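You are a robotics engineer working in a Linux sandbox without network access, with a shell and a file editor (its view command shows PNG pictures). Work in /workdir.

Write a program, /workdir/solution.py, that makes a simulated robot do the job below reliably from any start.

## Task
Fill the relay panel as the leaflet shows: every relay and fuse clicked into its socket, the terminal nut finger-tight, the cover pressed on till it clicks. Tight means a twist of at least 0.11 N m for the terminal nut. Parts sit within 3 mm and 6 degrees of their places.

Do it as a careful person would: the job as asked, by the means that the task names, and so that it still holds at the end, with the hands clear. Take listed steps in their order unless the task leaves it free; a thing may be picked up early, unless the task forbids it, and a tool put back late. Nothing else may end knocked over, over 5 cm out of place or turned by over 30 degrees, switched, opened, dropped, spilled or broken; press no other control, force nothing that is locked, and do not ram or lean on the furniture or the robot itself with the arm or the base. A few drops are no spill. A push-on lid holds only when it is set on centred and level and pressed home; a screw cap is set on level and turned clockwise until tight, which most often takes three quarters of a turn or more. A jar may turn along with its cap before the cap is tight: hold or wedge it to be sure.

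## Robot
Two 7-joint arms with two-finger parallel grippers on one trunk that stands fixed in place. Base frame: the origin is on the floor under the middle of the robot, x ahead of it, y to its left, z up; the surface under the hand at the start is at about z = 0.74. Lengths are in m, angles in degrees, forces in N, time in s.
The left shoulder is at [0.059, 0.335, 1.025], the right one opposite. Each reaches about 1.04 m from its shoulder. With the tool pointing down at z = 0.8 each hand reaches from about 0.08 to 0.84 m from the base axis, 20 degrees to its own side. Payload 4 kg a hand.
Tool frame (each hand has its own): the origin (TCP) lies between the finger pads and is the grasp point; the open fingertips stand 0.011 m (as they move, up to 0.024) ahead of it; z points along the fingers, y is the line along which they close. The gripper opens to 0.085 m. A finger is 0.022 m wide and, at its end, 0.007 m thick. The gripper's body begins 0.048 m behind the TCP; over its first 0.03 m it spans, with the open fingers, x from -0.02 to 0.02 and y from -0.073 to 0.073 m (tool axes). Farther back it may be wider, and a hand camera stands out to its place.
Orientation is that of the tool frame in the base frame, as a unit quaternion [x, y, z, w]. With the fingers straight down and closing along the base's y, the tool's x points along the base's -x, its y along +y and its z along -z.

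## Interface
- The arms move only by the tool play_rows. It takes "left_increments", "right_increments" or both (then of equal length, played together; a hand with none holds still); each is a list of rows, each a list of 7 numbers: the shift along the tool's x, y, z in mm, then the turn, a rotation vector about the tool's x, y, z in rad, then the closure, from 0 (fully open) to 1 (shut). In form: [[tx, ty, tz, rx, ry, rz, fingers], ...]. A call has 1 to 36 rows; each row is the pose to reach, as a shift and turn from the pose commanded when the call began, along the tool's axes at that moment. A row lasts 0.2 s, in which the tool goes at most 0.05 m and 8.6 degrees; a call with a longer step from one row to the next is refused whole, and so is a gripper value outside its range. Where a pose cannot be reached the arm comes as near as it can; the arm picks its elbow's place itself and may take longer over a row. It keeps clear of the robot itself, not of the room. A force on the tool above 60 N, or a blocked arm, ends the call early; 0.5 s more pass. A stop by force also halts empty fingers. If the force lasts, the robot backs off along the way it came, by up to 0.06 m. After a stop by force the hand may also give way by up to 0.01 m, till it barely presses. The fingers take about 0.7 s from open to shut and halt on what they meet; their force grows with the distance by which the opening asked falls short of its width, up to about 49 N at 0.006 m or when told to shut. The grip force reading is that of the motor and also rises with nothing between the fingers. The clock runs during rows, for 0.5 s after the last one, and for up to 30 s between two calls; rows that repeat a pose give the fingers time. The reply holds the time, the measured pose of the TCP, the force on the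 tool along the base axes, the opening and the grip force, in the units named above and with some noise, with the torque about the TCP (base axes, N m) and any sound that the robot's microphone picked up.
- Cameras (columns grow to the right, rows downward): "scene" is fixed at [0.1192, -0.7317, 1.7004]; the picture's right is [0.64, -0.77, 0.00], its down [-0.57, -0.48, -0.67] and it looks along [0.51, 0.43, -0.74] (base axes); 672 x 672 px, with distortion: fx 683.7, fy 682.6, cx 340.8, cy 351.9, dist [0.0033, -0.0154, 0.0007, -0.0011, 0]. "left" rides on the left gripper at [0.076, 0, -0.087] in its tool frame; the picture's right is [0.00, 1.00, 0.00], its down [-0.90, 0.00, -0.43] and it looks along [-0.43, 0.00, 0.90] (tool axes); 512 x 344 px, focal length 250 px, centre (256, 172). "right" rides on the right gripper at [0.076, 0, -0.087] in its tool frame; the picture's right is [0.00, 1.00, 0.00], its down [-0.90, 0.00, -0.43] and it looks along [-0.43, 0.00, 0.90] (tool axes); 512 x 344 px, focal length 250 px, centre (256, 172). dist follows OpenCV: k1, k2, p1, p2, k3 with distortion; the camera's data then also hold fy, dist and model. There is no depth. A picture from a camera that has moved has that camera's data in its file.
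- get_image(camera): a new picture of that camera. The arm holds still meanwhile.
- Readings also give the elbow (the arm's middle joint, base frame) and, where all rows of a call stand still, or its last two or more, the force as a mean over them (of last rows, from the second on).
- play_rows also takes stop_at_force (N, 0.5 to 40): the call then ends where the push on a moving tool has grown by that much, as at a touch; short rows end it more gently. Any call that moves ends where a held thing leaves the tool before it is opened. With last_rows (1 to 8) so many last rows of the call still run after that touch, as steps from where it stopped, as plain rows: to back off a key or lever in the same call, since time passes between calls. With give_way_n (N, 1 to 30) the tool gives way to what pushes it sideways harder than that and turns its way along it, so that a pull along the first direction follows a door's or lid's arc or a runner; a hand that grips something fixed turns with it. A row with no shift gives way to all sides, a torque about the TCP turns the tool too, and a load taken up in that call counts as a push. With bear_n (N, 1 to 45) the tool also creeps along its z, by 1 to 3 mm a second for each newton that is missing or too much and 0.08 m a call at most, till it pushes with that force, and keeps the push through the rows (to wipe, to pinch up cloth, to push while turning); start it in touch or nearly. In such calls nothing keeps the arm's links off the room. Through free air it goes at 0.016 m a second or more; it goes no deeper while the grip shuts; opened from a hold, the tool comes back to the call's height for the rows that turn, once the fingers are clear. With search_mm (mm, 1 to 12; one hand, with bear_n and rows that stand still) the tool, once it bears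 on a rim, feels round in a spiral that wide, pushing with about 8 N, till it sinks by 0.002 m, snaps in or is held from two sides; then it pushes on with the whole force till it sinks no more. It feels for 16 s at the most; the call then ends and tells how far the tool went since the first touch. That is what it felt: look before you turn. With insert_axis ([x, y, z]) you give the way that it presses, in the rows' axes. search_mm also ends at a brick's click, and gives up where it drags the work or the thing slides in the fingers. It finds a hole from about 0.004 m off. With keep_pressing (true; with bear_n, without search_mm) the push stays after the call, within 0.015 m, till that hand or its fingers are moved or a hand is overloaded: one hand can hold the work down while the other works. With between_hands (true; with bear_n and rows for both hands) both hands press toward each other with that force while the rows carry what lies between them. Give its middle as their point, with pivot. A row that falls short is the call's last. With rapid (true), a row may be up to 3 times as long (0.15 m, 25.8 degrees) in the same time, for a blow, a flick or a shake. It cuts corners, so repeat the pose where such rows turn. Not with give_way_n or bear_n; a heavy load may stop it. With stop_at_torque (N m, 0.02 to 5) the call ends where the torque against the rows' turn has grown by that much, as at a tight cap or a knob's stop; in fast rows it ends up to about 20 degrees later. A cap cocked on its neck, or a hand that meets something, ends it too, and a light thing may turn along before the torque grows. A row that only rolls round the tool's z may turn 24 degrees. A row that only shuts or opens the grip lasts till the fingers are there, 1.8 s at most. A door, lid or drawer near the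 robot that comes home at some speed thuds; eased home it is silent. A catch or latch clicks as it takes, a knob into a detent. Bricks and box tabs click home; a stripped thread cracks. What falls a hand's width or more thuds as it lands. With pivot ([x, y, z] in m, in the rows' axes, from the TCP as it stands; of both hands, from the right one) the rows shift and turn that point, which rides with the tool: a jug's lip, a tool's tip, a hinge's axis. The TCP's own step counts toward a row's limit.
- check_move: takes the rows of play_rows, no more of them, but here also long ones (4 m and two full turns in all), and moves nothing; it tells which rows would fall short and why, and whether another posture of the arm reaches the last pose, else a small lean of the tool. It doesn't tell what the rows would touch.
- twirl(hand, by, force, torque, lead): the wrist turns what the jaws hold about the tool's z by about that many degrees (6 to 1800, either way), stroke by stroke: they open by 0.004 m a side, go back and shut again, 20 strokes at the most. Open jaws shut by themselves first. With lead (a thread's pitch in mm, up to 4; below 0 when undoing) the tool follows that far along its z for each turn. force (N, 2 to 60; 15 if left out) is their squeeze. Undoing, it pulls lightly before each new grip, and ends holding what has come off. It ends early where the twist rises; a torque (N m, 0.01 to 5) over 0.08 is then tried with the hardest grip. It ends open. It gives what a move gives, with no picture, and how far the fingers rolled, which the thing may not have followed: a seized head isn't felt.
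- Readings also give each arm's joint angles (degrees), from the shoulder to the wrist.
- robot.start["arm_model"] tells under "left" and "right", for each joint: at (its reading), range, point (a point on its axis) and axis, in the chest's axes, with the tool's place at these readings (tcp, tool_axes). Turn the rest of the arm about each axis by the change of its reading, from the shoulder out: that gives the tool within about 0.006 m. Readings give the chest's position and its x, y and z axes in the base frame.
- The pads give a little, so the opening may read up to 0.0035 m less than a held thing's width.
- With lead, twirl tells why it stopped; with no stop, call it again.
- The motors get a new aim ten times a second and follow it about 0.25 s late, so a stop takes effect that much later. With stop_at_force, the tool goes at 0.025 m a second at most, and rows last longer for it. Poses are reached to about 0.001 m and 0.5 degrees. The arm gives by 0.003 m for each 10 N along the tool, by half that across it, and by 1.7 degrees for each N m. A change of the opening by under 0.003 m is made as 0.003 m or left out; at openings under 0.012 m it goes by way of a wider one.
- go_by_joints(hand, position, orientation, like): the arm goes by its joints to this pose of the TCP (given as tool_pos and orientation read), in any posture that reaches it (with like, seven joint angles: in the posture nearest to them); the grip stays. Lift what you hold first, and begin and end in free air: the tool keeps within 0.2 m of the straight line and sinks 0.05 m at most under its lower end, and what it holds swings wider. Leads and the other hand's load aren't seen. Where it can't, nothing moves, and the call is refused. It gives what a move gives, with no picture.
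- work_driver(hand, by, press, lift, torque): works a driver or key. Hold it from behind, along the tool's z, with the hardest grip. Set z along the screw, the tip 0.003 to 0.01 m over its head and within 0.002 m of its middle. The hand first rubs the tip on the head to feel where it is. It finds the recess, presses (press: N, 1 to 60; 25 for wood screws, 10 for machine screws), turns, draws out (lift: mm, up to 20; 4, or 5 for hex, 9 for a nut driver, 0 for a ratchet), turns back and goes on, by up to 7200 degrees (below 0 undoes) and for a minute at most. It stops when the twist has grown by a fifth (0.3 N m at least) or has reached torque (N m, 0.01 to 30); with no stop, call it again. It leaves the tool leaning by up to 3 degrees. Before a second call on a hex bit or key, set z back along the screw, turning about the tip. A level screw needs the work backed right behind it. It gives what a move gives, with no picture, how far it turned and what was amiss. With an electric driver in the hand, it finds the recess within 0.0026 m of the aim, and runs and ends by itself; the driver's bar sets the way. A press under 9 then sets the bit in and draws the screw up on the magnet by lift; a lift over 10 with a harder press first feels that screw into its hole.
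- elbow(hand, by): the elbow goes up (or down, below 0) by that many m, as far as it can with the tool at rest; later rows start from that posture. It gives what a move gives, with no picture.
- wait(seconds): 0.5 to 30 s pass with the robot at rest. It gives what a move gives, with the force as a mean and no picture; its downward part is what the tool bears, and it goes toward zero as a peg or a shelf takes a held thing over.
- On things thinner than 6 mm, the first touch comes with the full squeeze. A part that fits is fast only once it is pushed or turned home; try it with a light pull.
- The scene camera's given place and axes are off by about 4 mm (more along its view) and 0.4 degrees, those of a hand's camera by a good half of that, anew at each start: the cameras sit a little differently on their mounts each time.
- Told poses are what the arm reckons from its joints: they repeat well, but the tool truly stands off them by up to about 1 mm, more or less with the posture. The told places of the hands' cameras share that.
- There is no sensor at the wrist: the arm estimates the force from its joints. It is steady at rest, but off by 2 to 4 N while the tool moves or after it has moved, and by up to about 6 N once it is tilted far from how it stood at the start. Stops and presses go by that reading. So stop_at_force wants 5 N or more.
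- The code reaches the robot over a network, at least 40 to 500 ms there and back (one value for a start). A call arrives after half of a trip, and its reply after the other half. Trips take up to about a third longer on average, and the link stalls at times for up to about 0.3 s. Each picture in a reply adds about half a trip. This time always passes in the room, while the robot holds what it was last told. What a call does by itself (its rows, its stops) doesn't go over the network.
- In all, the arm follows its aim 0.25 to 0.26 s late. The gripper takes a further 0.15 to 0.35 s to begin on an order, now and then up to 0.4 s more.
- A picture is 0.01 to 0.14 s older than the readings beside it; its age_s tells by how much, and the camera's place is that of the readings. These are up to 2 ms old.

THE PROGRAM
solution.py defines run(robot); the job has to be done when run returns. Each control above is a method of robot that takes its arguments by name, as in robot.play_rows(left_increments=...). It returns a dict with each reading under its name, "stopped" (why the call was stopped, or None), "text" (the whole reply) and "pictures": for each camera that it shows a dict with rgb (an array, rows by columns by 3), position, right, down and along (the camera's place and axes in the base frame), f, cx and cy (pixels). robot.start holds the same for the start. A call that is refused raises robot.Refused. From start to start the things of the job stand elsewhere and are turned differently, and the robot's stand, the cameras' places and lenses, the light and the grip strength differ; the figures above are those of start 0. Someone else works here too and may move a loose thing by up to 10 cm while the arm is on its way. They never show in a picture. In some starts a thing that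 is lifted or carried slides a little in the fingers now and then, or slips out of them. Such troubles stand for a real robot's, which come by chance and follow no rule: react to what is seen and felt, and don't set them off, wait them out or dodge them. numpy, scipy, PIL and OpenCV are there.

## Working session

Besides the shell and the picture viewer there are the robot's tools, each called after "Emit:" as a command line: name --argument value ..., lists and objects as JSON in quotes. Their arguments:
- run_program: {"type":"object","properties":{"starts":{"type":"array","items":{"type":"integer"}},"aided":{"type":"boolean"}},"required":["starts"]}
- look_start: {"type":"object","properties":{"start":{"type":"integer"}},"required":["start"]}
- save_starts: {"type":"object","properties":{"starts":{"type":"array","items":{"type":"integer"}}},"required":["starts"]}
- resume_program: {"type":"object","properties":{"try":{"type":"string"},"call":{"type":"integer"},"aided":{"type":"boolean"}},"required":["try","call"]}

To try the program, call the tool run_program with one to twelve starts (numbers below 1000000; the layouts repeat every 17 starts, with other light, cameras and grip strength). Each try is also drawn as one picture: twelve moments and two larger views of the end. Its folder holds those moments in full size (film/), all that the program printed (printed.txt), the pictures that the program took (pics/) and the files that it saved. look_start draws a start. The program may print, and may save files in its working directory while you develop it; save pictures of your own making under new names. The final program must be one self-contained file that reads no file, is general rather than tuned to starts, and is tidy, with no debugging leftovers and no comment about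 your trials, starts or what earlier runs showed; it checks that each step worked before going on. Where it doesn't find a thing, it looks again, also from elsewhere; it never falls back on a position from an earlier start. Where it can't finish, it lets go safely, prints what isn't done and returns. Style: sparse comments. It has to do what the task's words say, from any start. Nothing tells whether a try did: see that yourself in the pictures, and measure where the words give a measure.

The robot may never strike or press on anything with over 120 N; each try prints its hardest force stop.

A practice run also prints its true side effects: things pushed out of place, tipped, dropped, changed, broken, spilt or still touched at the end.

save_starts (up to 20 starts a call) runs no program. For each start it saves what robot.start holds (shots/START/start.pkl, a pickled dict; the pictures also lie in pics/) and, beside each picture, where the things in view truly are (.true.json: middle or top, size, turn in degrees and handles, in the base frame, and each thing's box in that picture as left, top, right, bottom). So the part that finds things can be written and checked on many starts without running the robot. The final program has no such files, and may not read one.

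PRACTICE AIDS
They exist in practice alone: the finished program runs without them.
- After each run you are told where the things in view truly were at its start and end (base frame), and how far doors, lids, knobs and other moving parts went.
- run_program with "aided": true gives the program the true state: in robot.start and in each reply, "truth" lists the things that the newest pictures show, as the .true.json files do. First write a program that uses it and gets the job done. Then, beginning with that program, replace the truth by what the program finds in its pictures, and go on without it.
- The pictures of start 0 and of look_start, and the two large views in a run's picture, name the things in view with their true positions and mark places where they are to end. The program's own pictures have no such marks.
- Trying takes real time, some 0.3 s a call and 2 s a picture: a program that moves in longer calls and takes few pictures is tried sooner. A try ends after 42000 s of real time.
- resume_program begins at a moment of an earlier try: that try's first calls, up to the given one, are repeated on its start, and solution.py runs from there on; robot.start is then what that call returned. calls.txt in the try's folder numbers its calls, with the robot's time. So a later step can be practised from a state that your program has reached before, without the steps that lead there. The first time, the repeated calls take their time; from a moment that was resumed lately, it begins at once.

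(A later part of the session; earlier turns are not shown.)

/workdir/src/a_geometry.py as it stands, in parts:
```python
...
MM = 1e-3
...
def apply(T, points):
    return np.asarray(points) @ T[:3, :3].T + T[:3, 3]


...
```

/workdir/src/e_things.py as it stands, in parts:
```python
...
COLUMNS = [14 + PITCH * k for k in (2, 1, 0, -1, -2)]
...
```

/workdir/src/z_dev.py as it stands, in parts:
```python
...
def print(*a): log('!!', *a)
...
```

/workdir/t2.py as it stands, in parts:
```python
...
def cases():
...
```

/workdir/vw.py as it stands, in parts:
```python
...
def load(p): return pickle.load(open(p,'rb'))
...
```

Emit:
run_program --starts '[131,132,133,134,135,151,344,516,1003,2041,5005,77777]' --aided false

```text
start 131: the program ran to its end; ended at 2512 s after 1195 calls; force stops 0; side effects: none; picture: runs/027_start131/film.png
truly, at the start (base frame, m): grey panel relay middle [0.599, 0.298, 0.754], turned -2.0 degrees; black panel relay middle [0.616, 0.176, 0.762], turned 163.0 degrees; purple panel relay middle [0.734, 0.015, 0.754], turned -145.0 degrees; black panel relay middle [0.321, 0.053, 0.754], turned -141.0 degrees; grey panel relay middle [0.425, -0.12, 0.754], turned -115.0 degrees; green thirty amp fuse middle [0.448, -0.207, 0.744], turned 36.0 degrees; blue sixty amp fuse middle [0.352, -0.057, 0.744], turned 53.0 degrees; yellow twenty amp fuse middle [0.453, 0.015, 0.744], turned 129.0 degrees; red fifty amp fuse middle [0.418, -0.032, 0.744], turned -5.0 degrees; orange forty amp fuse middle [0.454, 0.102, 0.744], turned 23.0 degrees; red fifty amp fuse middle [0.497, -0.155, 0.744], turned -102.0 degrees; yellow twenty amp fuse middle [0.624, 0.021, 0.76], turned 4.0 degrees; orange forty amp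 fuse middle [0.755, -0.164, 0.744], turned -97.0 degrees; green thirty amp fuse middle [0.795, 0.146, 0.744], turned 169.0 degrees; blue sixty amp fuse middle [0.813, 0.231, 0.744], turned -26.0 degrees; terminal nut middle [0.493, -0.326, 0.749], turned -20.0 degrees
truly, at the end (base frame, m): grey panel relay middle [0.666, -0.287, 0.79], turned 90.0 degrees; black panel relay middle [0.666, -0.241, 0.79], turned 90.0 degrees; purple panel relay middle [0.666, -0.196, 0.79], turned 90.0 degrees; black panel relay middle [0.666, -0.15, 0.79], turned 90.0 degrees; grey panel relay middle [0.666, -0.103, 0.79], turned 90.0 degrees; green thirty amp fuse middle [0.612, -0.241, 0.788], turned -90.0 degrees; blue sixty amp fuse middle [0.612, -0.287, 0.788], turned 90.0 degrees; yellow twenty amp fuse middle [0.612, -0.149, 0.788], turned 90.0 degrees; red fifty amp fuse middle [0.573, -0.241, 0.788], turned 90.0 degrees; orange forty amp fuse middle [0.612, -0.195, 0.788], turned 90.0 degrees; red fifty amp fuse middle [0.612, -0.104, 0.788], turned 90.0 degrees; yellow twenty amp fuse middle [0.573, -0.196, 0.788], turned -90.0 degrees; orange forty amp fuse middle [0.573, -0.288, 0.788], turned 90.0 degrees; green thirty amp fuse middle [0.573, -0.104, 0.788], turned 90.0 degrees; blue sixty amp fuse middle [0.573, -0.149, 0.789], turned 90.0 degrees; terminal nut middle [0.592, -0.322, 0.794], turned -44.0 degrees
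Setback: the fingers did not get the purple relay (opening 0 mm).
Setback: the grey relay slipped out of the right hand.
Setback: the grey relay is not where it was seen.
Setback: the grey relay is not where it was seen.
Setback: the grey relay is not where it was seen.
Setback: the grey relay is not where it was seen.
Setback: the grey relay is not where it was seen.
Setback: the green fuse slipped out of the left hand.
Setback: the green fuse slipped out of the left hand.
Setback: the green fuse has slid in the fingers.
Setback: the blue fuse has slid in the fingers.
Setback: the yellow fuse slipped out of the left hand.
Setback: the red fuse has slid in the fingers.
Setback: the orange fuse has slid in the fingers.
Setback: the fingers met something on their way to the nut.
Setback: the cover has slid in the fingers.
All parts are in, the nut is tight and the cover is on.

start 132: the program ran to its end; ended at 1939 s after 918 calls; force stops 0; side effects: none; picture: runs/027_start132/film.png
truly, at the start (base frame, m): grey panel relay middle [0.667, 0.275, 0.762], turned -127.0 degrees; black panel relay middle [0.499, -0.016, 0.754], turned 6.0 degrees; purple panel relay middle [0.67, 0.388, 0.754], turned -180.0 degrees; black panel relay middle [0.558, 0.109, 0.758], turned -173.0 degrees; grey panel relay middle [0.462, 0.037, 0.754], turned -101.0 degrees; green thirty amp fuse middle [0.521, -0.19, 0.744], turned -89.0 degrees; blue sixty amp fuse middle [0.537, 0.372, 0.744], turned 164.0 degrees; yellow twenty amp fuse middle [0.384, 0.117, 0.744], turned 84.0 degrees; red fifty amp fuse middle [0.87, 0.227, 0.744], turned 57.0 degrees; orange forty amp fuse middle [0.482, 0.134, 0.744], turned 127.0 degrees; red fifty amp fuse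 middle [0.763, 0.164, 0.744], turned 90.0 degrees; yellow twenty amp fuse middle [0.553, 0.05, 0.744], turned -129.0 degrees; orange forty amp fuse middle [0.774, 0.088, 0.744], turned -107.0 degrees; green thirty amp fuse middle [0.55, 0.254, 0.744], turned -42.0 degrees; blue sixty amp fuse middle [0.699, 0.22, 0.761], turned 0.0 degrees; terminal nut middle [0.44, -0.158, 0.749], turned 135.0 degrees
truly, at the end (base frame, m): grey panel relay middle [0.716, -0.188, 0.791], turned 90.0 degrees; black panel relay middle [0.716, -0.05, 0.79], turned 90.0 degrees; purple panel relay middle [0.716, -0.096, 0.791], turned 90.0 degrees; black panel relay middle [0.716, -0.142, 0.79], turned 90.0 degrees; grey panel relay middle [0.716, -0.003, 0.79], turned 90.0 degrees; green thirty amp fuse middle [0.662, -0.141, 0.788], turned -90.0 degrees; blue sixty amp fuse middle [0.662, -0.187, 0.788], turned 90.0 degrees; yellow twenty amp fuse middle [0.623, -0.096, 0.788], turned 90.0 degrees; red fifty amp fuse middle [0.623, -0.142, 0.788], turned -90.0 degrees; orange forty amp fuse middle [0.662, -0.095, 0.788], turned 90.0 degrees; red fifty amp fuse middle [0.662, -0.003, 0.788], turned 90.0 degrees; yellow twenty amp fuse middle [0.662, -0.05, 0.788], turned -90.0 degrees; orange forty amp fuse middle [0.623, -0.187, 0.789], turned 90.0 degrees; green thirty amp fuse middle [0.623, -0.003, 0.788], turned 90.0 degrees; blue sixty amp fuse middle [0.623, -0.049, 0.788], turned 90.0 degrees; terminal nut middle [0.642, -0.222, 0.794], turned -180.0 degrees
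Setback: the yellow fuse has slid in the fingers.
Setback: the green fuse slipped out of the left hand.
Setback: the red fuse slipped out of the left hand.
All parts are in, the nut is tight and the cover is on.

start 133: the program ran to its end; ended at 2456 s after 949 calls; force stops 1, the hardest at 60 N; side effects: none; picture: runs/027_start133/film.png
truly, at the start (base frame, m): grey panel relay middle [0.768, 0.142, 0.754], turned 92.0 degrees; black panel relay middle [0.465, 0.294, 0.754], turned 100.0 degrees; purple panel relay middle [0.803, 0.206, 0.754], turned 109.0 degrees; black panel relay middle [0.688, 0.35, 0.754], turned -94.0 degrees; grey panel relay middle [0.738, -0.045, 0.754], turned -59.0 degrees; green thirty amp fuse middle [0.477, -0.106, 0.744], turned 90.0 degrees; blue sixty amp fuse middle [0.433, -0.178, 0.744], turned 105.0 degrees; yellow twenty amp fuse middle [0.33, 0.124, 0.744], turned 141.0 degrees; red fifty amp fuse middle [0.596, -0.006, 0.751], turned -172.0 degrees; orange forty amp fuse middle [0.482, -0.004, 0.744], turned -173.0 degrees; red fifty amp fuse middle [0.383, 0.012, 0.744], turned 62.0 degrees; yellow twenty amp fuse middle [0.443, 0.221, 0.744], turned 150.0 degrees; orange forty amp fuse middle [0.619, 0.174, 0.752], turned -74.0 degrees; green thirty amp fuse middle [0.448, 0.106, 0.744], turned -172.0 degrees; blue sixty amp fuse middle [0.605, 0.283, 0.749], turned -115.0 degrees; terminal nut middle [0.386, -0.13, 0.749], turned 159.0 degrees
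truly, at the end (base frame, m): grey panel relay middle [0.666, -0.054, 0.79], turned 90.0 degrees; black panel relay middle [0.666, -0.099, 0.79], turned 90.0 degrees; purple panel relay middle [0.666, -0.146, 0.79], turned 90.0 degrees; black panel relay middle [0.666, -0.191, 0.791], turned 90.0 degrees; grey panel relay middle [0.666, -0.238, 0.791], turned 90.0 degrees; green thirty amp fuse middle [0.612, -0.192, 0.788], turned 90.0 degrees; blue sixty amp fuse middle [0.612, -0.237, 0.788], turned -90.0 degrees; yellow twenty amp fuse middle [0.573, -0.146, 0.788], turned 90.0 degrees; red fifty amp fuse middle [0.573, -0.192, 0.788], turned -90.0 degrees; orange forty amp fuse middle [0.612, -0.146, 0.788], turned 90.0 degrees; red fifty amp fuse middle [0.612, -0.054, 0.788], turned 90.0 degrees; yellow twenty amp fuse middle [0.612, -0.1, 0.788], turned 90.0 degrees; orange forty amp fuse middle [0.573, -0.238, 0.788], turned 90.0 degrees; green thirty amp fuse middle [0.573, -0.054, 0.788], turned 90.0 degrees; blue sixty amp fuse middle [0.573, -0.1, 0.788], turned 90.0 degrees; terminal nut middle [0.592, -0.272, 0.794], turned -179.0 degrees
Setback: the grey relay slipped out of the right hand.
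Setback: the blue fuse slipped out of the left hand.
Setback: the red fuse has slid in the fingers.
All parts are in, the nut is tight and the cover is on.

start 134: the program ran to its end; ended at 2276 s after 928 calls; force stops 0; side effects: none; picture: runs/027_start134/film.png
truly, at the start (base frame, m): grey panel relay middle [0.477, 0.393, 0.754], turned -23.0 degrees; black panel relay middle [0.695, 0.481, 0.754], turned -161.0 degrees; purple panel relay middle [0.498, 0.047, 0.754], turned 32.0 degrees; black panel relay middle [0.761, 0.248, 0.758], turned -18.0 degrees; grey panel relay middle [0.493, 0.3, 0.754], turned 174.0 degrees; green thirty amp fuse middle [0.556, 0.267, 0.747], turned 39.0 degrees; blue sixty amp fuse middle [0.437, 0.155, 0.744], turned 111.0 degrees; yellow twenty amp fuse middle [0.818, 0.413, 0.744], turned 57.0 degrees; red fifty amp fuse middle [0.672, 0.359, 0.752], turned -8.0 degrees; orange forty amp fuse middle [0.586, 0.36, 0.765], turned -112.0 degrees; red fifty amp fuse middle [0.562, -0.109, 0.744], turned -102.0 degrees; yellow twenty amp fuse middle [0.698, 0.156, 0.748], turned -67.0 degrees; orange forty amp fuse middle [0.748, 0.147, 0.752], turned 7.0 degrees; green thirty amp fuse middle [0.761, 0.17, 0.744], turned -21.0 degrees; blue sixty amp fuse middle [0.571, 0.175, 0.75], turned -43.0 degrees; relay panel cover middle [0.552, -0.337, 0.778], turned -109.0 degrees
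truly, at the end (base frame, m): grey panel relay middle [0.716, -0.088, 0.79], turned -90.0 degrees; black panel relay middle [0.716, 0.05, 0.791], turned 90.0 degrees; purple panel relay middle [0.716, 0.005, 0.79], turned 90.0 degrees; black panel relay middle [0.716, -0.042, 0.79], turned -90.0 degrees; grey panel relay middle [0.716, 0.096, 0.79], turned -90.0 degrees; green thirty amp fuse middle [0.662, -0.041, 0.788], turned 90.0 degrees; blue sixty amp fuse middle [0.623, 0.05, 0.788], turned 90.0 degrees; yellow twenty amp fuse middle [0.662, 0.05, 0.788], turned 90.0 degrees; red fifty amp fuse middle [0.623, -0.042, 0.788], turned 90.0 degrees; orange forty amp fuse middle [0.662, 0.004, 0.788], turned 90.0 degrees; red fifty amp fuse middle [0.662, 0.096, 0.788], turned 90.0 degrees; yellow twenty amp fuse middle [0.623, 0.005, 0.788], turned 90.0 degrees; orange forty amp fuse middle [0.623, -0.087, 0.788], turned -90.0 degrees; green thirty amp fuse middle [0.623, 0.096, 0.788], turned 90.0 degrees; blue sixty amp fuse middle [0.662, -0.088, 0.788], turned 90.0 degrees; terminal nut middle [0.642, -0.122, 0.794], turned -134.0 degrees
Setback: the fingers did not get the green fuse (opening 0 mm).
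Setback: the yellow fuse has slid in the fingers.
Setback: the fingers did not get the red fuse (opening 23 mm).
All parts are in, the nut is tight and the cover is on.

start 135: the program ran to its end; ended at 2004 s after 947 calls; force stops 0; side effects: none; picture: runs/027_start135/film.png
truly, at the start (base frame, m): grey panel relay middle [0.531, 0.098, 0.754], turned -173.0 degrees; black panel relay middle [0.618, 0.185, 0.767], turned 14.0 degrees; purple panel relay middle [0.404, 0.076, 0.754], turned 104.0 degrees; black panel relay middle [0.442, -0.067, 0.754], turned 179.0 degrees; grey panel relay middle [0.452, -0.011, 0.754], turned -75.0 degrees; green thirty amp fuse middle [0.563, -0.017, 0.747], turned -30.0 degrees; blue sixty amp fuse middle [0.485, -0.119, 0.744], turned -43.0 degrees; yellow twenty amp fuse middle [0.773, 0.179, 0.744], turned 96.0 degrees; red fifty amp fuse middle [0.744, 0.261, 0.752], turned -88.0 degrees; orange forty amp fuse middle [0.484, 0.154, 0.744], turned -81.0 degrees; red fifty amp fuse middle [0.376, 0.152, 0.744], turned 134.0 degrees; yellow twenty amp fuse middle [0.658, 0.071, 0.748], turned 158.0 degrees; orange forty amp fuse middle [0.805, 0.091, 0.744], turned -123.0 degrees; green thirty amp fuse middle [0.657, 0.043, 0.751], turned -95.0 degrees; blue sixty amp fuse middle [0.401, 0.274, 0.744], turned 150.0 degrees; terminal nut middle [0.595, -0.29, 0.749], turned -49.0 degrees
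truly, at the end (base frame, m): grey panel relay middle [0.716, -0.004, 0.79], turned 90.0 degrees; black panel relay middle [0.716, -0.142, 0.79], turned 90.0 degrees; purple panel relay middle [0.716, -0.096, 0.79], turned 90.0 degrees; black panel relay middle [0.716, -0.05, 0.79], turned 90.0 degrees; grey panel relay middle [0.716, -0.188, 0.79], turned 90.0 degrees; green thirty amp fuse middle [0.623, -0.004, 0.788], turned 90.0 degrees; blue sixty amp fuse middle [0.662, -0.187, 0.788], turned 90.0 degrees; yellow twenty amp fuse middle [0.662, -0.05, 0.788], turned 90.0 degrees; red fifty amp fuse middle [0.623, -0.142, 0.788], turned 90.0 degrees; orange forty amp fuse middle [0.662, -0.096, 0.788], turned 90.0 degrees; red fifty amp fuse middle [0.662, -0.004, 0.788], turned 90.0 degrees; yellow twenty amp fuse middle [0.623, -0.096, 0.788], turned 90.0 degrees; orange forty amp fuse middle [0.623, -0.187, 0.788], turned 90.0 degrees; green thirty amp fuse middle [0.662, -0.141, 0.788], turned 90.0 degrees; blue sixty amp fuse middle [0.623, -0.05, 0.788], turned 90.0 degrees; terminal nut middle [0.642, -0.222, 0.794], turned -46.0 degrees
All parts are in, the nut is tight and the cover is on.

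start 151: the program ran to its end; ended at 2915 s after 1336 calls; force stops 0; side effects: none; picture: runs/027_start151/film.png
truly, at the start (base frame, m): grey panel relay middle [0.477, 0.393, 0.754], turned -23.0 degrees; black panel relay middle [0.695, 0.481, 0.754], turned -161.0 degrees; purple panel relay middle [0.498, 0.047, 0.754], turned 32.0 degrees; black panel relay middle [0.761, 0.248, 0.758], turned -18.0 degrees; grey panel relay middle [0.493, 0.3, 0.754], turned 174.0 degrees; green thirty amp fuse middle [0.556, 0.267, 0.747], turned 39.0 degrees; blue sixty amp fuse middle [0.437, 0.155, 0.744], turned 111.0 degrees; yellow twenty amp fuse middle [0.818, 0.413, 0.744], turned 57.0 degrees; red fifty amp fuse middle [0.672, 0.359, 0.752], turned -8.0 degrees; orange forty amp fuse middle [0.586, 0.36, 0.765], turned -112.0 degrees; red fifty amp fuse middle [0.562, -0.109, 0.744], turned -102.0 degrees; yellow twenty amp fuse middle [0.698, 0.156, 0.748], turned -67.0 degrees; orange forty amp fuse middle [0.748, 0.147, 0.752], turned 7.0 degrees; green thirty amp fuse middle [0.761, 0.17, 0.744], turned -21.0 degrees; blue sixty amp fuse middle [0.571, 0.175, 0.75], turned -43.0 degrees; terminal nut middle [0.718, -0.286, 0.749], turned -158.0 degrees
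truly, at the end (base frame, m): grey panel relay middle [0.716, -0.087, 0.791], turned 90.0 degrees; black panel relay middle [0.716, 0.05, 0.79], turned 90.0 degrees; purple panel relay middle [0.716, 0.004, 0.79], turned 90.0 degrees; black panel relay middle [0.716, -0.042, 0.79], turned 90.0 degrees; grey panel relay middle [0.716, 0.096, 0.79], turned -90.0 degrees; green thirty amp fuse middle [0.662, -0.042, 0.788], turned 90.0 degrees; blue sixty amp fuse middle [0.623, 0.051, 0.789], turned 90.0 degrees; yellow twenty amp fuse middle [0.662, 0.05, 0.788], turned -90.0 degrees; red fifty amp fuse middle [0.623, -0.042, 0.788], turned 90.0 degrees; orange forty amp fuse middle [0.662, 0.004, 0.788], turned 90.0 degrees; red fifty amp fuse middle [0.662, 0.096, 0.788], turned -90.0 degrees; yellow twenty amp fuse middle [0.623, 0.004, 0.788], turned 90.0 degrees; orange forty amp fuse middle [0.623, -0.086, 0.79], turned -90.0 degrees; green thirty amp fuse middle [0.623, 0.096, 0.788], turned 90.0 degrees; blue sixty amp fuse middle [0.662, -0.088, 0.789], turned 90.0 degrees; terminal nut middle [0.642, -0.122, 0.794], turned -135.0 degrees
Setback: the red fuse has slid in the fingers.
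Setback: the fingers did not get the blue fuse (opening 0 mm).
Setback: the green fuse is not where it was seen.
Setback: the green fuse is not where it was seen.
Setback: no green fuse is to be seen.
Setback: the green fuse is not where it was seen.
All parts are in, the nut is tight and the cover is on.

start 344: the program ran to its end; ended at 2154 s after 997 calls; force stops 1, the hardest at 60 N; side effects: none; picture: runs/027_start344/film.png
truly, at the start (base frame, m): grey panel relay middle [0.737, -0.126, 0.754], turned -22.0 degrees; black panel relay middle [0.661, 0.242, 0.754], turned -162.0 degrees; purple panel relay middle [0.722, 0.152, 0.759], turned -26.0 degrees; black panel relay middle [0.678, 0.298, 0.754], turned -169.0 degrees; grey panel relay middle [0.444, 0.098, 0.754], turned 136.0 degrees; green thirty amp fuse middle [0.839, 0.119, 0.744], turned -74.0 degrees; blue sixty amp fuse middle [0.732, 0.009, 0.744], turned 117.0 degrees; yellow twenty amp fuse middle [0.731, -0.065, 0.744], turned 119.0 degrees; red fifty amp fuse middle [0.506, -0.152, 0.744], turned 99.0 degrees; orange forty amp fuse middle [0.343, -0.08, 0.744], turned -98.0 degrees; red fifty amp fuse middle [0.727, -0.218, 0.744], turned 177.0 degrees; yellow twenty amp fuse middle [0.397, 0.262, 0.744], turned 46.0 degrees; orange forty amp fuse middle [0.499, -0.058, 0.744], turned 41.0 degrees; green thirty amp fuse middle [0.473, 0.018, 0.744], turned 134.0 degrees; blue sixty amp fuse middle [0.875, 0.057, 0.744], turned -40.0 degrees; terminal nut middle [0.462, -0.164, 0.749], turned 46.0 degrees
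truly, at the end (base frame, m): grey panel relay middle [0.666, -0.287, 0.79], turned 90.0 degrees; black panel relay middle [0.666, -0.15, 0.79], turned 90.0 degrees; purple panel relay middle [0.666, -0.196, 0.79], turned 90.0 degrees; black panel relay middle [0.666, -0.242, 0.79], turned 90.0 degrees; grey panel relay middle [0.666, -0.103, 0.79], turned 90.0 degrees; green thirty amp fuse middle [0.573, -0.103, 0.788], turned 90.0 degrees; blue sixty amp fuse middle [0.612, -0.288, 0.788], turned 90.0 degrees; yellow twenty amp fuse middle [0.573, -0.196, 0.788], turned 90.0 degrees; red fifty amp fuse middle [0.612, -0.104, 0.788], turned 90.0 degrees; orange forty amp fuse middle [0.612, -0.196, 0.788], turned 90.0 degrees; red fifty amp fuse middle [0.573, -0.241, 0.788], turned 90.0 degrees; yellow twenty amp fuse middle [0.612, -0.15, 0.788], turned 90.0 degrees; orange forty amp fuse middle [0.573, -0.288, 0.788], turned 90.0 degrees; green thirty amp fuse middle [0.612, -0.241, 0.788], turned 90.0 degrees; blue sixty amp fuse middle [0.573, -0.15, 0.788], turned 90.0 degrees; terminal nut middle [0.592, -0.322, 0.794], turned 46.0 degrees
Setback: the fingers did not get the black relay (opening 0 mm).
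Setback: the red fuse has slid in the fingers.
Setback: the right arm finds no clear way.
Setback: the right arm finds no clear way.
All parts are in, the nut is tight and the cover is on.

start 516: the program ran to its end; ended at 1860 s after 894 calls; force stops 0; side effects: none; picture: runs/027_start516/film.png
truly, at the start (base frame, m): grey panel relay middle [0.677, 0.334, 0.758], turned 89.0 degrees; black panel relay middle [0.626, 0.343, 0.754], turned -160.0 degrees; purple panel relay middle [0.473, 0.013, 0.754], turned 78.0 degrees; black panel relay middle [0.396, 0.167, 0.754], turned 122.0 degrees; grey panel relay middle [0.574, 0.062, 0.754], turned 85.0 degrees; green thirty amp fuse middle [0.826, 0.276, 0.744], turned -96.0 degrees; blue sixty amp fuse middle [0.705, 0.201, 0.749], turned -146.0 degrees; yellow twenty amp fuse middle [0.472, 0.185, 0.744], turned 49.0 degrees; red fifty amp fuse middle [0.761, 0.019, 0.744], turned -117.0 degrees; orange forty amp fuse middle [0.59, 0.356, 0.744], turned -113.0 degrees; red fifty amp fuse middle [0.753, -0.136, 0.744], turned 16.0 degrees; yellow twenty amp fuse middle [0.661, 0.409, 0.744], turned -28.0 degrees; orange forty amp fuse middle [0.645, 0.057, 0.744], turned -109.0 degrees; green thirty amp fuse middle [0.448, 0.238, 0.744], turned -87.0 degrees; blue sixty amp fuse middle [0.371, 0.026, 0.744], turned 67.0 degrees; terminal nut middle [0.512, -0.214, 0.749], turned 33.0 degrees
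truly, at the end (base frame, m): grey panel relay middle [0.666, -0.004, 0.79], turned 90.0 degrees; black panel relay middle [0.666, -0.141, 0.79], turned 90.0 degrees; purple panel relay middle [0.666, -0.095, 0.79], turned 90.0 degrees; black panel relay middle [0.666, -0.049, 0.79], turned 90.0 degrees; grey panel relay middle [0.666, -0.187, 0.791], turned 90.0 degrees; green thirty amp fuse middle [0.573, -0.004, 0.788], turned 90.0 degrees; blue sixty amp fuse middle [0.573, -0.049, 0.788], turned 90.0 degrees; yellow twenty amp fuse middle [0.612, -0.05, 0.788], turned 90.0 degrees; red fifty amp fuse middle [0.612, -0.004, 0.788], turned 90.0 degrees; orange forty amp fuse middle [0.612, -0.096, 0.788], turned 90.0 degrees; red fifty amp fuse middle [0.573, -0.142, 0.788], turned -90.0 degrees; yellow twenty amp fuse middle [0.573, -0.095, 0.788], turned 90.0 degrees; orange forty amp fuse middle [0.573, -0.187, 0.788], turned 90.0 degrees; green thirty amp fuse middle [0.612, -0.141, 0.788], turned 90.0 degrees; blue sixty amp fuse middle [0.612, -0.187, 0.788], turned 90.0 degrees; terminal nut middle [0.592, -0.222, 0.794], turned -44.0 degrees
Setback: the fingers did not get the orange fuse (opening 23 mm).
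All parts are in, the nut is tight and the cover is on.

start 1003: the program ran to its end; ended at 1986 s after 915 calls; force stops 0; side effects: none; picture: runs/027_start1003/film.png
truly, at the start (base frame, m): grey panel relay middle [0.786, 0.255, 0.754], turned -151.0 degrees; black panel relay middle [0.662, -0.042, 0.757], turned -90.0 degrees; purple panel relay middle [0.441, -0.132, 0.754], turned -14.0 degrees; black panel relay middle [0.735, -0.028, 0.754], turned 83.0 degrees; grey panel relay middle [0.496, -0.269, 0.754], turned 67.0 degrees; green thirty amp fuse middle [0.599, 0.232, 0.75], turned 144.0 degrees; blue sixty amp fuse middle [0.412, 0.003, 0.744], turned -109.0 degrees; yellow twenty amp fuse middle [0.337, 0.069, 0.744], turned 70.0 degrees; red fifty amp fuse middle [0.744, 0.116, 0.744], turned -66.0 degrees; orange forty amp fuse middle [0.6, 0.291, 0.744], turned -126.0 degrees; red fifty amp fuse middle [0.511, 0.034, 0.748], turned 38.0 degrees; yellow twenty amp fuse middle [0.742, 0.043, 0.744], turned -41.0 degrees; orange forty amp fuse middle [0.507, 0.256, 0.744], turned -105.0 degrees; green thirty amp fuse middle [0.46, -0.04, 0.744], turned -160.0 degrees; blue sixty amp fuse middle [0.442, 0.134, 0.744], turned 96.0 degrees; terminal nut middle [0.439, -0.379, 0.749], turned 174.0 degrees
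truly, at the end (base frame, m): grey panel relay middle [0.666, -0.103, 0.79], turned 90.0 degrees; black panel relay middle [0.666, -0.149, 0.791], turned 90.0 degrees; purple panel relay middle [0.666, -0.196, 0.79], turned 90.0 degrees; black panel relay middle [0.666, -0.242, 0.791], turned 90.0 degrees; grey panel relay middle [0.666, -0.288, 0.79], turned 90.0 degrees; green thirty amp fuse middle [0.573, -0.104, 0.788], turned 90.0 degrees; blue sixty amp fuse middle [0.612, -0.288, 0.788], turned 90.0 degrees; yellow twenty amp fuse middle [0.612, -0.15, 0.788], turned 90.0 degrees; red fifty amp fuse middle [0.612, -0.104, 0.788], turned 90.0 degrees; orange forty amp fuse middle [0.573, -0.288, 0.788], turned 90.0 degrees; red fifty amp fuse middle [0.573, -0.242, 0.788], turned 90.0 degrees; yellow twenty amp fuse middle [0.573, -0.196, 0.788], turned 90.0 degrees; orange forty amp fuse middle [0.612, -0.196, 0.788], turned 90.0 degrees; green thirty amp fuse middle [0.612, -0.242, 0.788], turned 90.0 degrees; blue sixty amp fuse middle [0.573, -0.15, 0.788], turned 90.0 degrees; terminal nut middle [0.592, -0.322, 0.794], turned 135.0 degrees
Setback: the fingers did not get the blue fuse (opening 0 mm).
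Setback: the fingers did not get the blue fuse (opening 0 mm).
Setback: the orange fuse has slid in the fingers.
All parts are in, the nut is tight and the cover is on.

start 2041: the program ran to its end; ended at 2032 s after 848 calls; force stops 0; side effects: none; picture: runs/027_start2041/film.png
truly, at the start (base frame, m): grey panel relay middle [0.759, 0.407, 0.754], turned -154.0 degrees; black panel relay middle [0.676, 0.57, 0.754], turned -76.0 degrees; purple panel relay middle [0.747, 0.531, 0.754], turned 173.0 degrees; black panel relay middle [0.431, 0.478, 0.754], turned 156.0 degrees; grey panel relay middle [0.721, 0.064, 0.756], turned -97.0 degrees; green thirty amp fuse middle [0.423, 0.066, 0.744], turned 111.0 degrees; blue sixty amp fuse middle [0.578, 0.217, 0.749], turned -48.0 degrees; yellow twenty amp fuse middle [0.503, 0.301, 0.744], turned -66.0 degrees; red fifty amp fuse middle [0.415, 0.197, 0.744], turned -134.0 degrees; orange forty amp fuse middle [0.662, 0.504, 0.744], turned 116.0 degrees; red fifty amp fuse middle [0.383, 0.379, 0.744], turned 72.0 degrees; yellow twenty amp fuse middle [0.73, 0.204, 0.744], turned 104.0 degrees; orange forty amp fuse middle [0.396, 0.137, 0.744], turned 131.0 degrees; green thirty amp fuse middle [0.573, 0.268, 0.765], turned -31.0 degrees; blue sixty amp fuse middle [0.729, 0.15, 0.744], turned 39.0 degrees; terminal nut middle [0.462, -0.128, 0.749], turned -159.0 degrees
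truly, at the end (base frame, m): grey panel relay middle [0.666, -0.037, 0.79], turned 90.0 degrees; black panel relay middle [0.666, 0.101, 0.79], turned 90.0 degrees; purple panel relay middle [0.666, 0.055, 0.79], turned 90.0 degrees; black panel relay middle [0.666, 0.009, 0.79], turned 90.0 degrees; grey panel relay middle [0.666, 0.146, 0.79], turned -90.0 degrees; green thirty amp fuse middle [0.573, 0.146, 0.788], turned 90.0 degrees; blue sixty amp fuse middle [0.612, -0.037, 0.788], turned -90.0 degrees; yellow twenty amp fuse middle [0.612, 0.101, 0.788], turned 90.0 degrees; red fifty amp fuse middle [0.612, 0.146, 0.788], turned 90.0 degrees; orange forty amp fuse middle [0.573, -0.037, 0.788], turned -90.0 degrees; red fifty amp fuse middle [0.573, 0.008, 0.788], turned -90.0 degrees; yellow twenty amp fuse middle [0.573, 0.055, 0.788], turned -90.0 degrees; orange forty amp fuse middle [0.612, 0.055, 0.788], turned 90.0 degrees; green thirty amp fuse middle [0.612, 0.008, 0.788], turned -90.0 degrees; blue sixty amp fuse middle [0.573, 0.1, 0.788], turned 90.0 degrees; relay panel cover middle [0.62, 0.04, 0.801], turned 90.0 degrees
All parts are in, the nut is tight and the cover is on.

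start 5005: the program ran to its end; ended at 2173 s after 885 calls; force stops 1, the hardest at 60 N; side effects: none; picture: runs/027_start5005/film.png
truly, at the start (base frame, m): grey panel relay middle [0.671, 0.371, 0.754], turned 59.0 degrees; black panel relay middle [0.525, 0.376, 0.754], turned -28.0 degrees; purple panel relay middle [0.732, 0.098, 0.754], turned 111.0 degrees; black panel relay middle [0.509, 0.152, 0.758], turned 164.0 degrees; grey panel relay middle [0.764, 0.312, 0.754], turned -74.0 degrees; green thirty amp fuse middle [0.866, 0.172, 0.744], turned 48.0 degrees; blue sixty amp fuse middle [0.361, 0.112, 0.744], turned -122.0 degrees; yellow twenty amp fuse middle [0.701, 0.173, 0.75], turned 104.0 degrees; red fifty amp fuse middle [0.505, -0.089, 0.744], turned -71.0 degrees; orange forty amp fuse middle [0.696, 0.232, 0.751], turned -94.0 degrees; red fifty amp fuse middle [0.76, -0.044, 0.744], turned -115.0 degrees; yellow twenty amp fuse middle [0.466, 0.291, 0.744], turned -154.0 degrees; orange forty amp fuse middle [0.428, -0.015, 0.744], turned -86.0 degrees; green thirty amp fuse middle [0.759, 0.201, 0.744], turned 66.0 degrees; blue sixty amp fuse middle [0.476, -0.008, 0.744], turned 132.0 degrees; terminal nut middle [0.744, -0.26, 0.749], turned 151.0 degrees
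truly, at the end (base frame, m): grey panel relay middle [0.666, -0.004, 0.79], turned 90.0 degrees; black panel relay middle [0.666, -0.05, 0.79], turned 90.0 degrees; purple panel relay middle [0.666, -0.096, 0.79], turned 90.0 degrees; black panel relay middle [0.666, -0.142, 0.79], turned 90.0 degrees; grey panel relay middle [0.666, -0.188, 0.79], turned 90.0 degrees; green thirty amp fuse middle [0.573, -0.004, 0.788], turned -90.0 degrees; blue sixty amp fuse middle [0.612, -0.188, 0.788], turned 90.0 degrees; yellow twenty amp fuse middle [0.573, -0.096, 0.788], turned 90.0 degrees; red fifty amp fuse middle [0.612, -0.005, 0.788], turned 90.0 degrees; orange forty amp fuse middle [0.573, -0.187, 0.788], turned 90.0 degrees; red fifty amp fuse middle [0.573, -0.142, 0.788], turned 90.0 degrees; yellow twenty amp fuse middle [0.612, -0.05, 0.788], turned 90.0 degrees; orange forty amp fuse middle [0.612, -0.096, 0.788], turned 90.0 degrees; green thirty amp fuse middle [0.612, -0.142, 0.788], turned 90.0 degrees; blue sixty amp fuse middle [0.573, -0.05, 0.788], turned -90.0 degrees; terminal nut middle [0.592, -0.222, 0.794], turned 165.0 degrees
Setback: the yellow fuse slipped out of the left hand.
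Setback: the blue fuse slipped out of the right hand.
All parts are in, the nut is tight and the cover is on.

start 77777: the program ran to its end; ended at 1853 s after 852 calls; force stops 0; side effects: none; picture: runs/027_start77777/film.png
truly, at the start (base frame, m): grey panel relay middle [0.375, 0.297, 0.754], turned -74.0 degrees; black panel relay middle [0.507, 0.121, 0.757], turned 178.0 degrees; purple panel relay middle [0.807, 0.237, 0.754], turned -14.0 degrees; black panel relay middle [0.389, 0.037, 0.754], turned 143.0 degrees; grey panel relay middle [0.476, 0.027, 0.754], turned -117.0 degrees; green thirty amp fuse middle [0.705, 0.242, 0.751], turned 38.0 degrees; blue sixty amp fuse middle [0.766, 0.175, 0.744], turned 119.0 degrees; yellow twenty amp fuse middle [0.438, 0.279, 0.744], turned -41.0 degrees; red fifty amp fuse middle [0.403, -0.123, 0.744], turned 36.0 degrees; orange forty amp fuse middle [0.472, -0.11, 0.744], turned 53.0 degrees; red fifty amp fuse middle [0.421, 0.373, 0.744], turned 97.0 degrees; yellow twenty amp fuse middle [0.605, 0.354, 0.744], turned 4.0 degrees; orange forty amp fuse middle [0.759, 0.084, 0.744], turned -120.0 degrees; green thirty amp fuse middle [0.37, 0.142, 0.744], turned 56.0 degrees; blue sixty amp fuse middle [0.763, -0.06, 0.744], turned 53.0 degrees; terminal nut middle [0.451, -0.423, 0.749], turned 17.0 degrees
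truly, at the end (base frame, m): grey panel relay middle [0.666, -0.188, 0.79], turned 90.0 degrees; black panel relay middle [0.666, -0.141, 0.79], turned 90.0 degrees; purple panel relay middle [0.666, -0.096, 0.79], turned 90.0 degrees; black panel relay middle [0.666, -0.05, 0.79], turned 90.0 degrees; grey panel relay middle [0.666, -0.004, 0.79], turned 90.0 degrees; green thirty amp fuse middle [0.573, -0.003, 0.788], turned -90.0 degrees; blue sixty amp fuse middle [0.612, -0.187, 0.788], turned 90.0 degrees; yellow twenty amp fuse middle [0.573, -0.096, 0.788], turned 90.0 degrees; red fifty amp fuse middle [0.612, -0.004, 0.788], turned 90.0 degrees; orange forty amp fuse middle [0.612, -0.096, 0.788], turned 90.0 degrees; red fifty amp fuse middle [0.573, -0.141, 0.788], turned 90.0 degrees; yellow twenty amp fuse middle [0.612, -0.05, 0.788], turned 90.0 degrees; orange forty amp fuse middle [0.573, -0.187, 0.788], turned 90.0 degrees; green thirty amp fuse middle [0.612, -0.141, 0.788], turned 90.0 degrees; blue sixty amp fuse middle [0.573, -0.05, 0.788], turned -90.0 degrees; terminal nut middle [0.592, -0.222, 0.794], turned 45.0 degrees
All parts are in, the nut is tight and the cover is on.
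```

```bash
cd /workdir; cat > t.py <<'E'
from dev import *
import os
for d in sorted(glob.glob('runs/02[46]_start*')):
    start,L=load(d+'/record.pkl'); P=load(d+'/cases.pkl')['panel']
    tw=[i for i,e in enumerate(L) if e[0]=='twirl']
    if not tw: continue
    out=[]
    for x in (-47,-8):
        seat=apply(P,np.array([x,COLUMNS[4],48])*MM); seen=[]
        for i,e in enumerate(L):
            if e[0]=='get_image':
                for t in e[2].get('truth') or []:
                    if 'fuse' in t['name'] and np.linalg.norm(t['centre']-seat)<.005: seen.append((i,t))
        b=[t for i,t in seen if i<tw[0]]; a=[t for i,t in seen if i>tw[-1]]
        f=lambda ts: (ts[-1]['centre'],ts[-1]['tilt']) if ts else None
        out.append(f'{f(b)} -> {f(a)}')
    print(d[5:],*out,sep=' | ')
    hard=[(i+1,e[0],{k:v for k,v in e[1].items() if 'incre' not in k}) for i,e in enumerate(L) if not isinstance(e[2],str) and 'passed its limit' in (e[2].get('stopped') or '')]
    if hard: print('   hard',hard)
E
OMP_NUM_THREADS=1 python t.py; grep -n -B22 -m1 twirl runs/027_start151/calls.txt | awk '{printf "%s %s %s; ", $1,$2,$4}'; echo; ls runs/027_start151/pics | tail -4; grep -l 'passed its limit' runs/0[12]*_start*/log.txt | wc -l; grep -h -A1 'passed its limit' runs/0{19,2}*_start*/log.txt | grep -v Setback | sed 's/the force on the tool passed.*//' | cut -c1-100 | head -30
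```

```text
024_start11 | ([0.573, -0.088, 0.788], 0) -> ([0.573, -0.088, 0.788], 0) | ([0.612, -0.087, 0.788], 0) -> ([0.612, -0.087, 0.788], 0)
024_start14 | ([0.573, -0.237, 0.788], 0) -> ([0.573, -0.237, 0.788], 1) | ([0.612, -0.238, 0.788], 0) -> ([0.612, -0.238, 0.788], 1)
024_start2 | ([0.573, -0.188, 0.788], 0) -> ([0.573, -0.187, 0.789], 3) | ([0.612, -0.188, 0.788], 0) -> ([0.612, -0.188, 0.788], 0)
024_start5 | ([0.573, -0.088, 0.788], 0) -> ([0.573, -0.088, 0.788], 0) | ([0.612, -0.087, 0.788], 0) -> ([0.612, -0.087, 0.788], 0)
   hard [(913, 'play_rows', {})]
024_start9 | ([0.573, -0.138, 0.788], 0) -> ([0.573, -0.138, 0.788], 0) | ([0.612, -0.137, 0.788], 0) -> ([0.612, -0.137, 0.788], 0)
026_start106 | ([0.573, -0.288, 0.788], 0) -> ([0.573, -0.287, 0.789], 4) | ([0.612, -0.288, 0.788], 0) -> ([0.612, -0.288, 0.788], 1)
026_start107 | ([0.573, -0.088, 0.788], 0) -> ([0.573, -0.088, 0.788], 0) | ([0.612, -0.087, 0.788], 0) -> ([0.612, -0.087, 0.788], 0)
026_start108 | ([0.573, -0.188, 0.788], 0) -> ([0.573, -0.188, 0.788], 0) | ([0.612, -0.188, 0.788], 0) -> ([0.612, -0.188, 0.788], 0)
026_start114 | ([0.573, -0.287, 0.788], 1) -> ([0.573, -0.287, 0.788], 1) | ([0.612, -0.287, 0.788], 0) -> ([0.612, -0.287, 0.788], 0)
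026_start115 | ([0.623, -0.188, 0.788], 0) -> ([0.623, -0.187, 0.789], 3) | ([0.662, -0.187, 0.788], 0) -> ([0.662, -0.187, 0.788], 1)
026_start116 | ([0.573, -0.237, 0.788], 0) -> ([0.573, -0.237, 0.788], 0) | ([0.612, -0.237, 0.788], 0) -> ([0.612, -0.237, 0.788], 0)
026_start117 | ([0.623, -0.087, 0.788], 0) -> ([0.623, -0.087, 0.788], 0) | ([0.662, -0.088, 0.788], 0) -> ([0.662, -0.088, 0.788], 0)
026_start118 | ([0.623, -0.187, 0.788], 0) -> ([0.623, -0.187, 0.788], 0) | ([0.662, -0.188, 0.788], 0) -> ([0.662, -0.188, 0.788], 0)
1187-1187 2430.4 play_rows; 1188-1188 2431.3 play_rows; 1189-1189 2432.3 play_rows; 1190-1190 2434.6 go_by_joints; 1191-1191 2435.5 play_rows; 1192-1192 2436.7 play_rows; 1193-1193 2436.8 get_image; 1194-1194 2438.2 play_rows; 1195-1195 2438.2 get_image; 1196-1196 2439.5 play_rows; 1197-1197 2439.5 get_image; 1198-1198 2441.4 play_rows; 1199-1199 2443.3 play_rows; 1200-1200 2446.3 play_rows; 1201-1201 2447.7 play_rows; 1202-1202 2449.0 play_rows; 1203-1203 2450.2 play_rows; 1204-1204 2451.8 play_rows; 1205-1205 2451.8 get_image; 1206-1206 2452.9 play_rows; 1207-1207 2453.9 play_rows; 1208-1208 2456.1 play_rows; 1209:1209 2461.9 twirl; 
997_right.json
997_right.png
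999_right.json
999_right.png
1
 913 2109.5     . play_rows stopped in row 1 (left hand): 
 920 2116.4  plan -> blue fuse at [ 0.589 -0.088  0.783] q0.67 tilt93 err [0.3 0.3 0.5] t91 left hig
```

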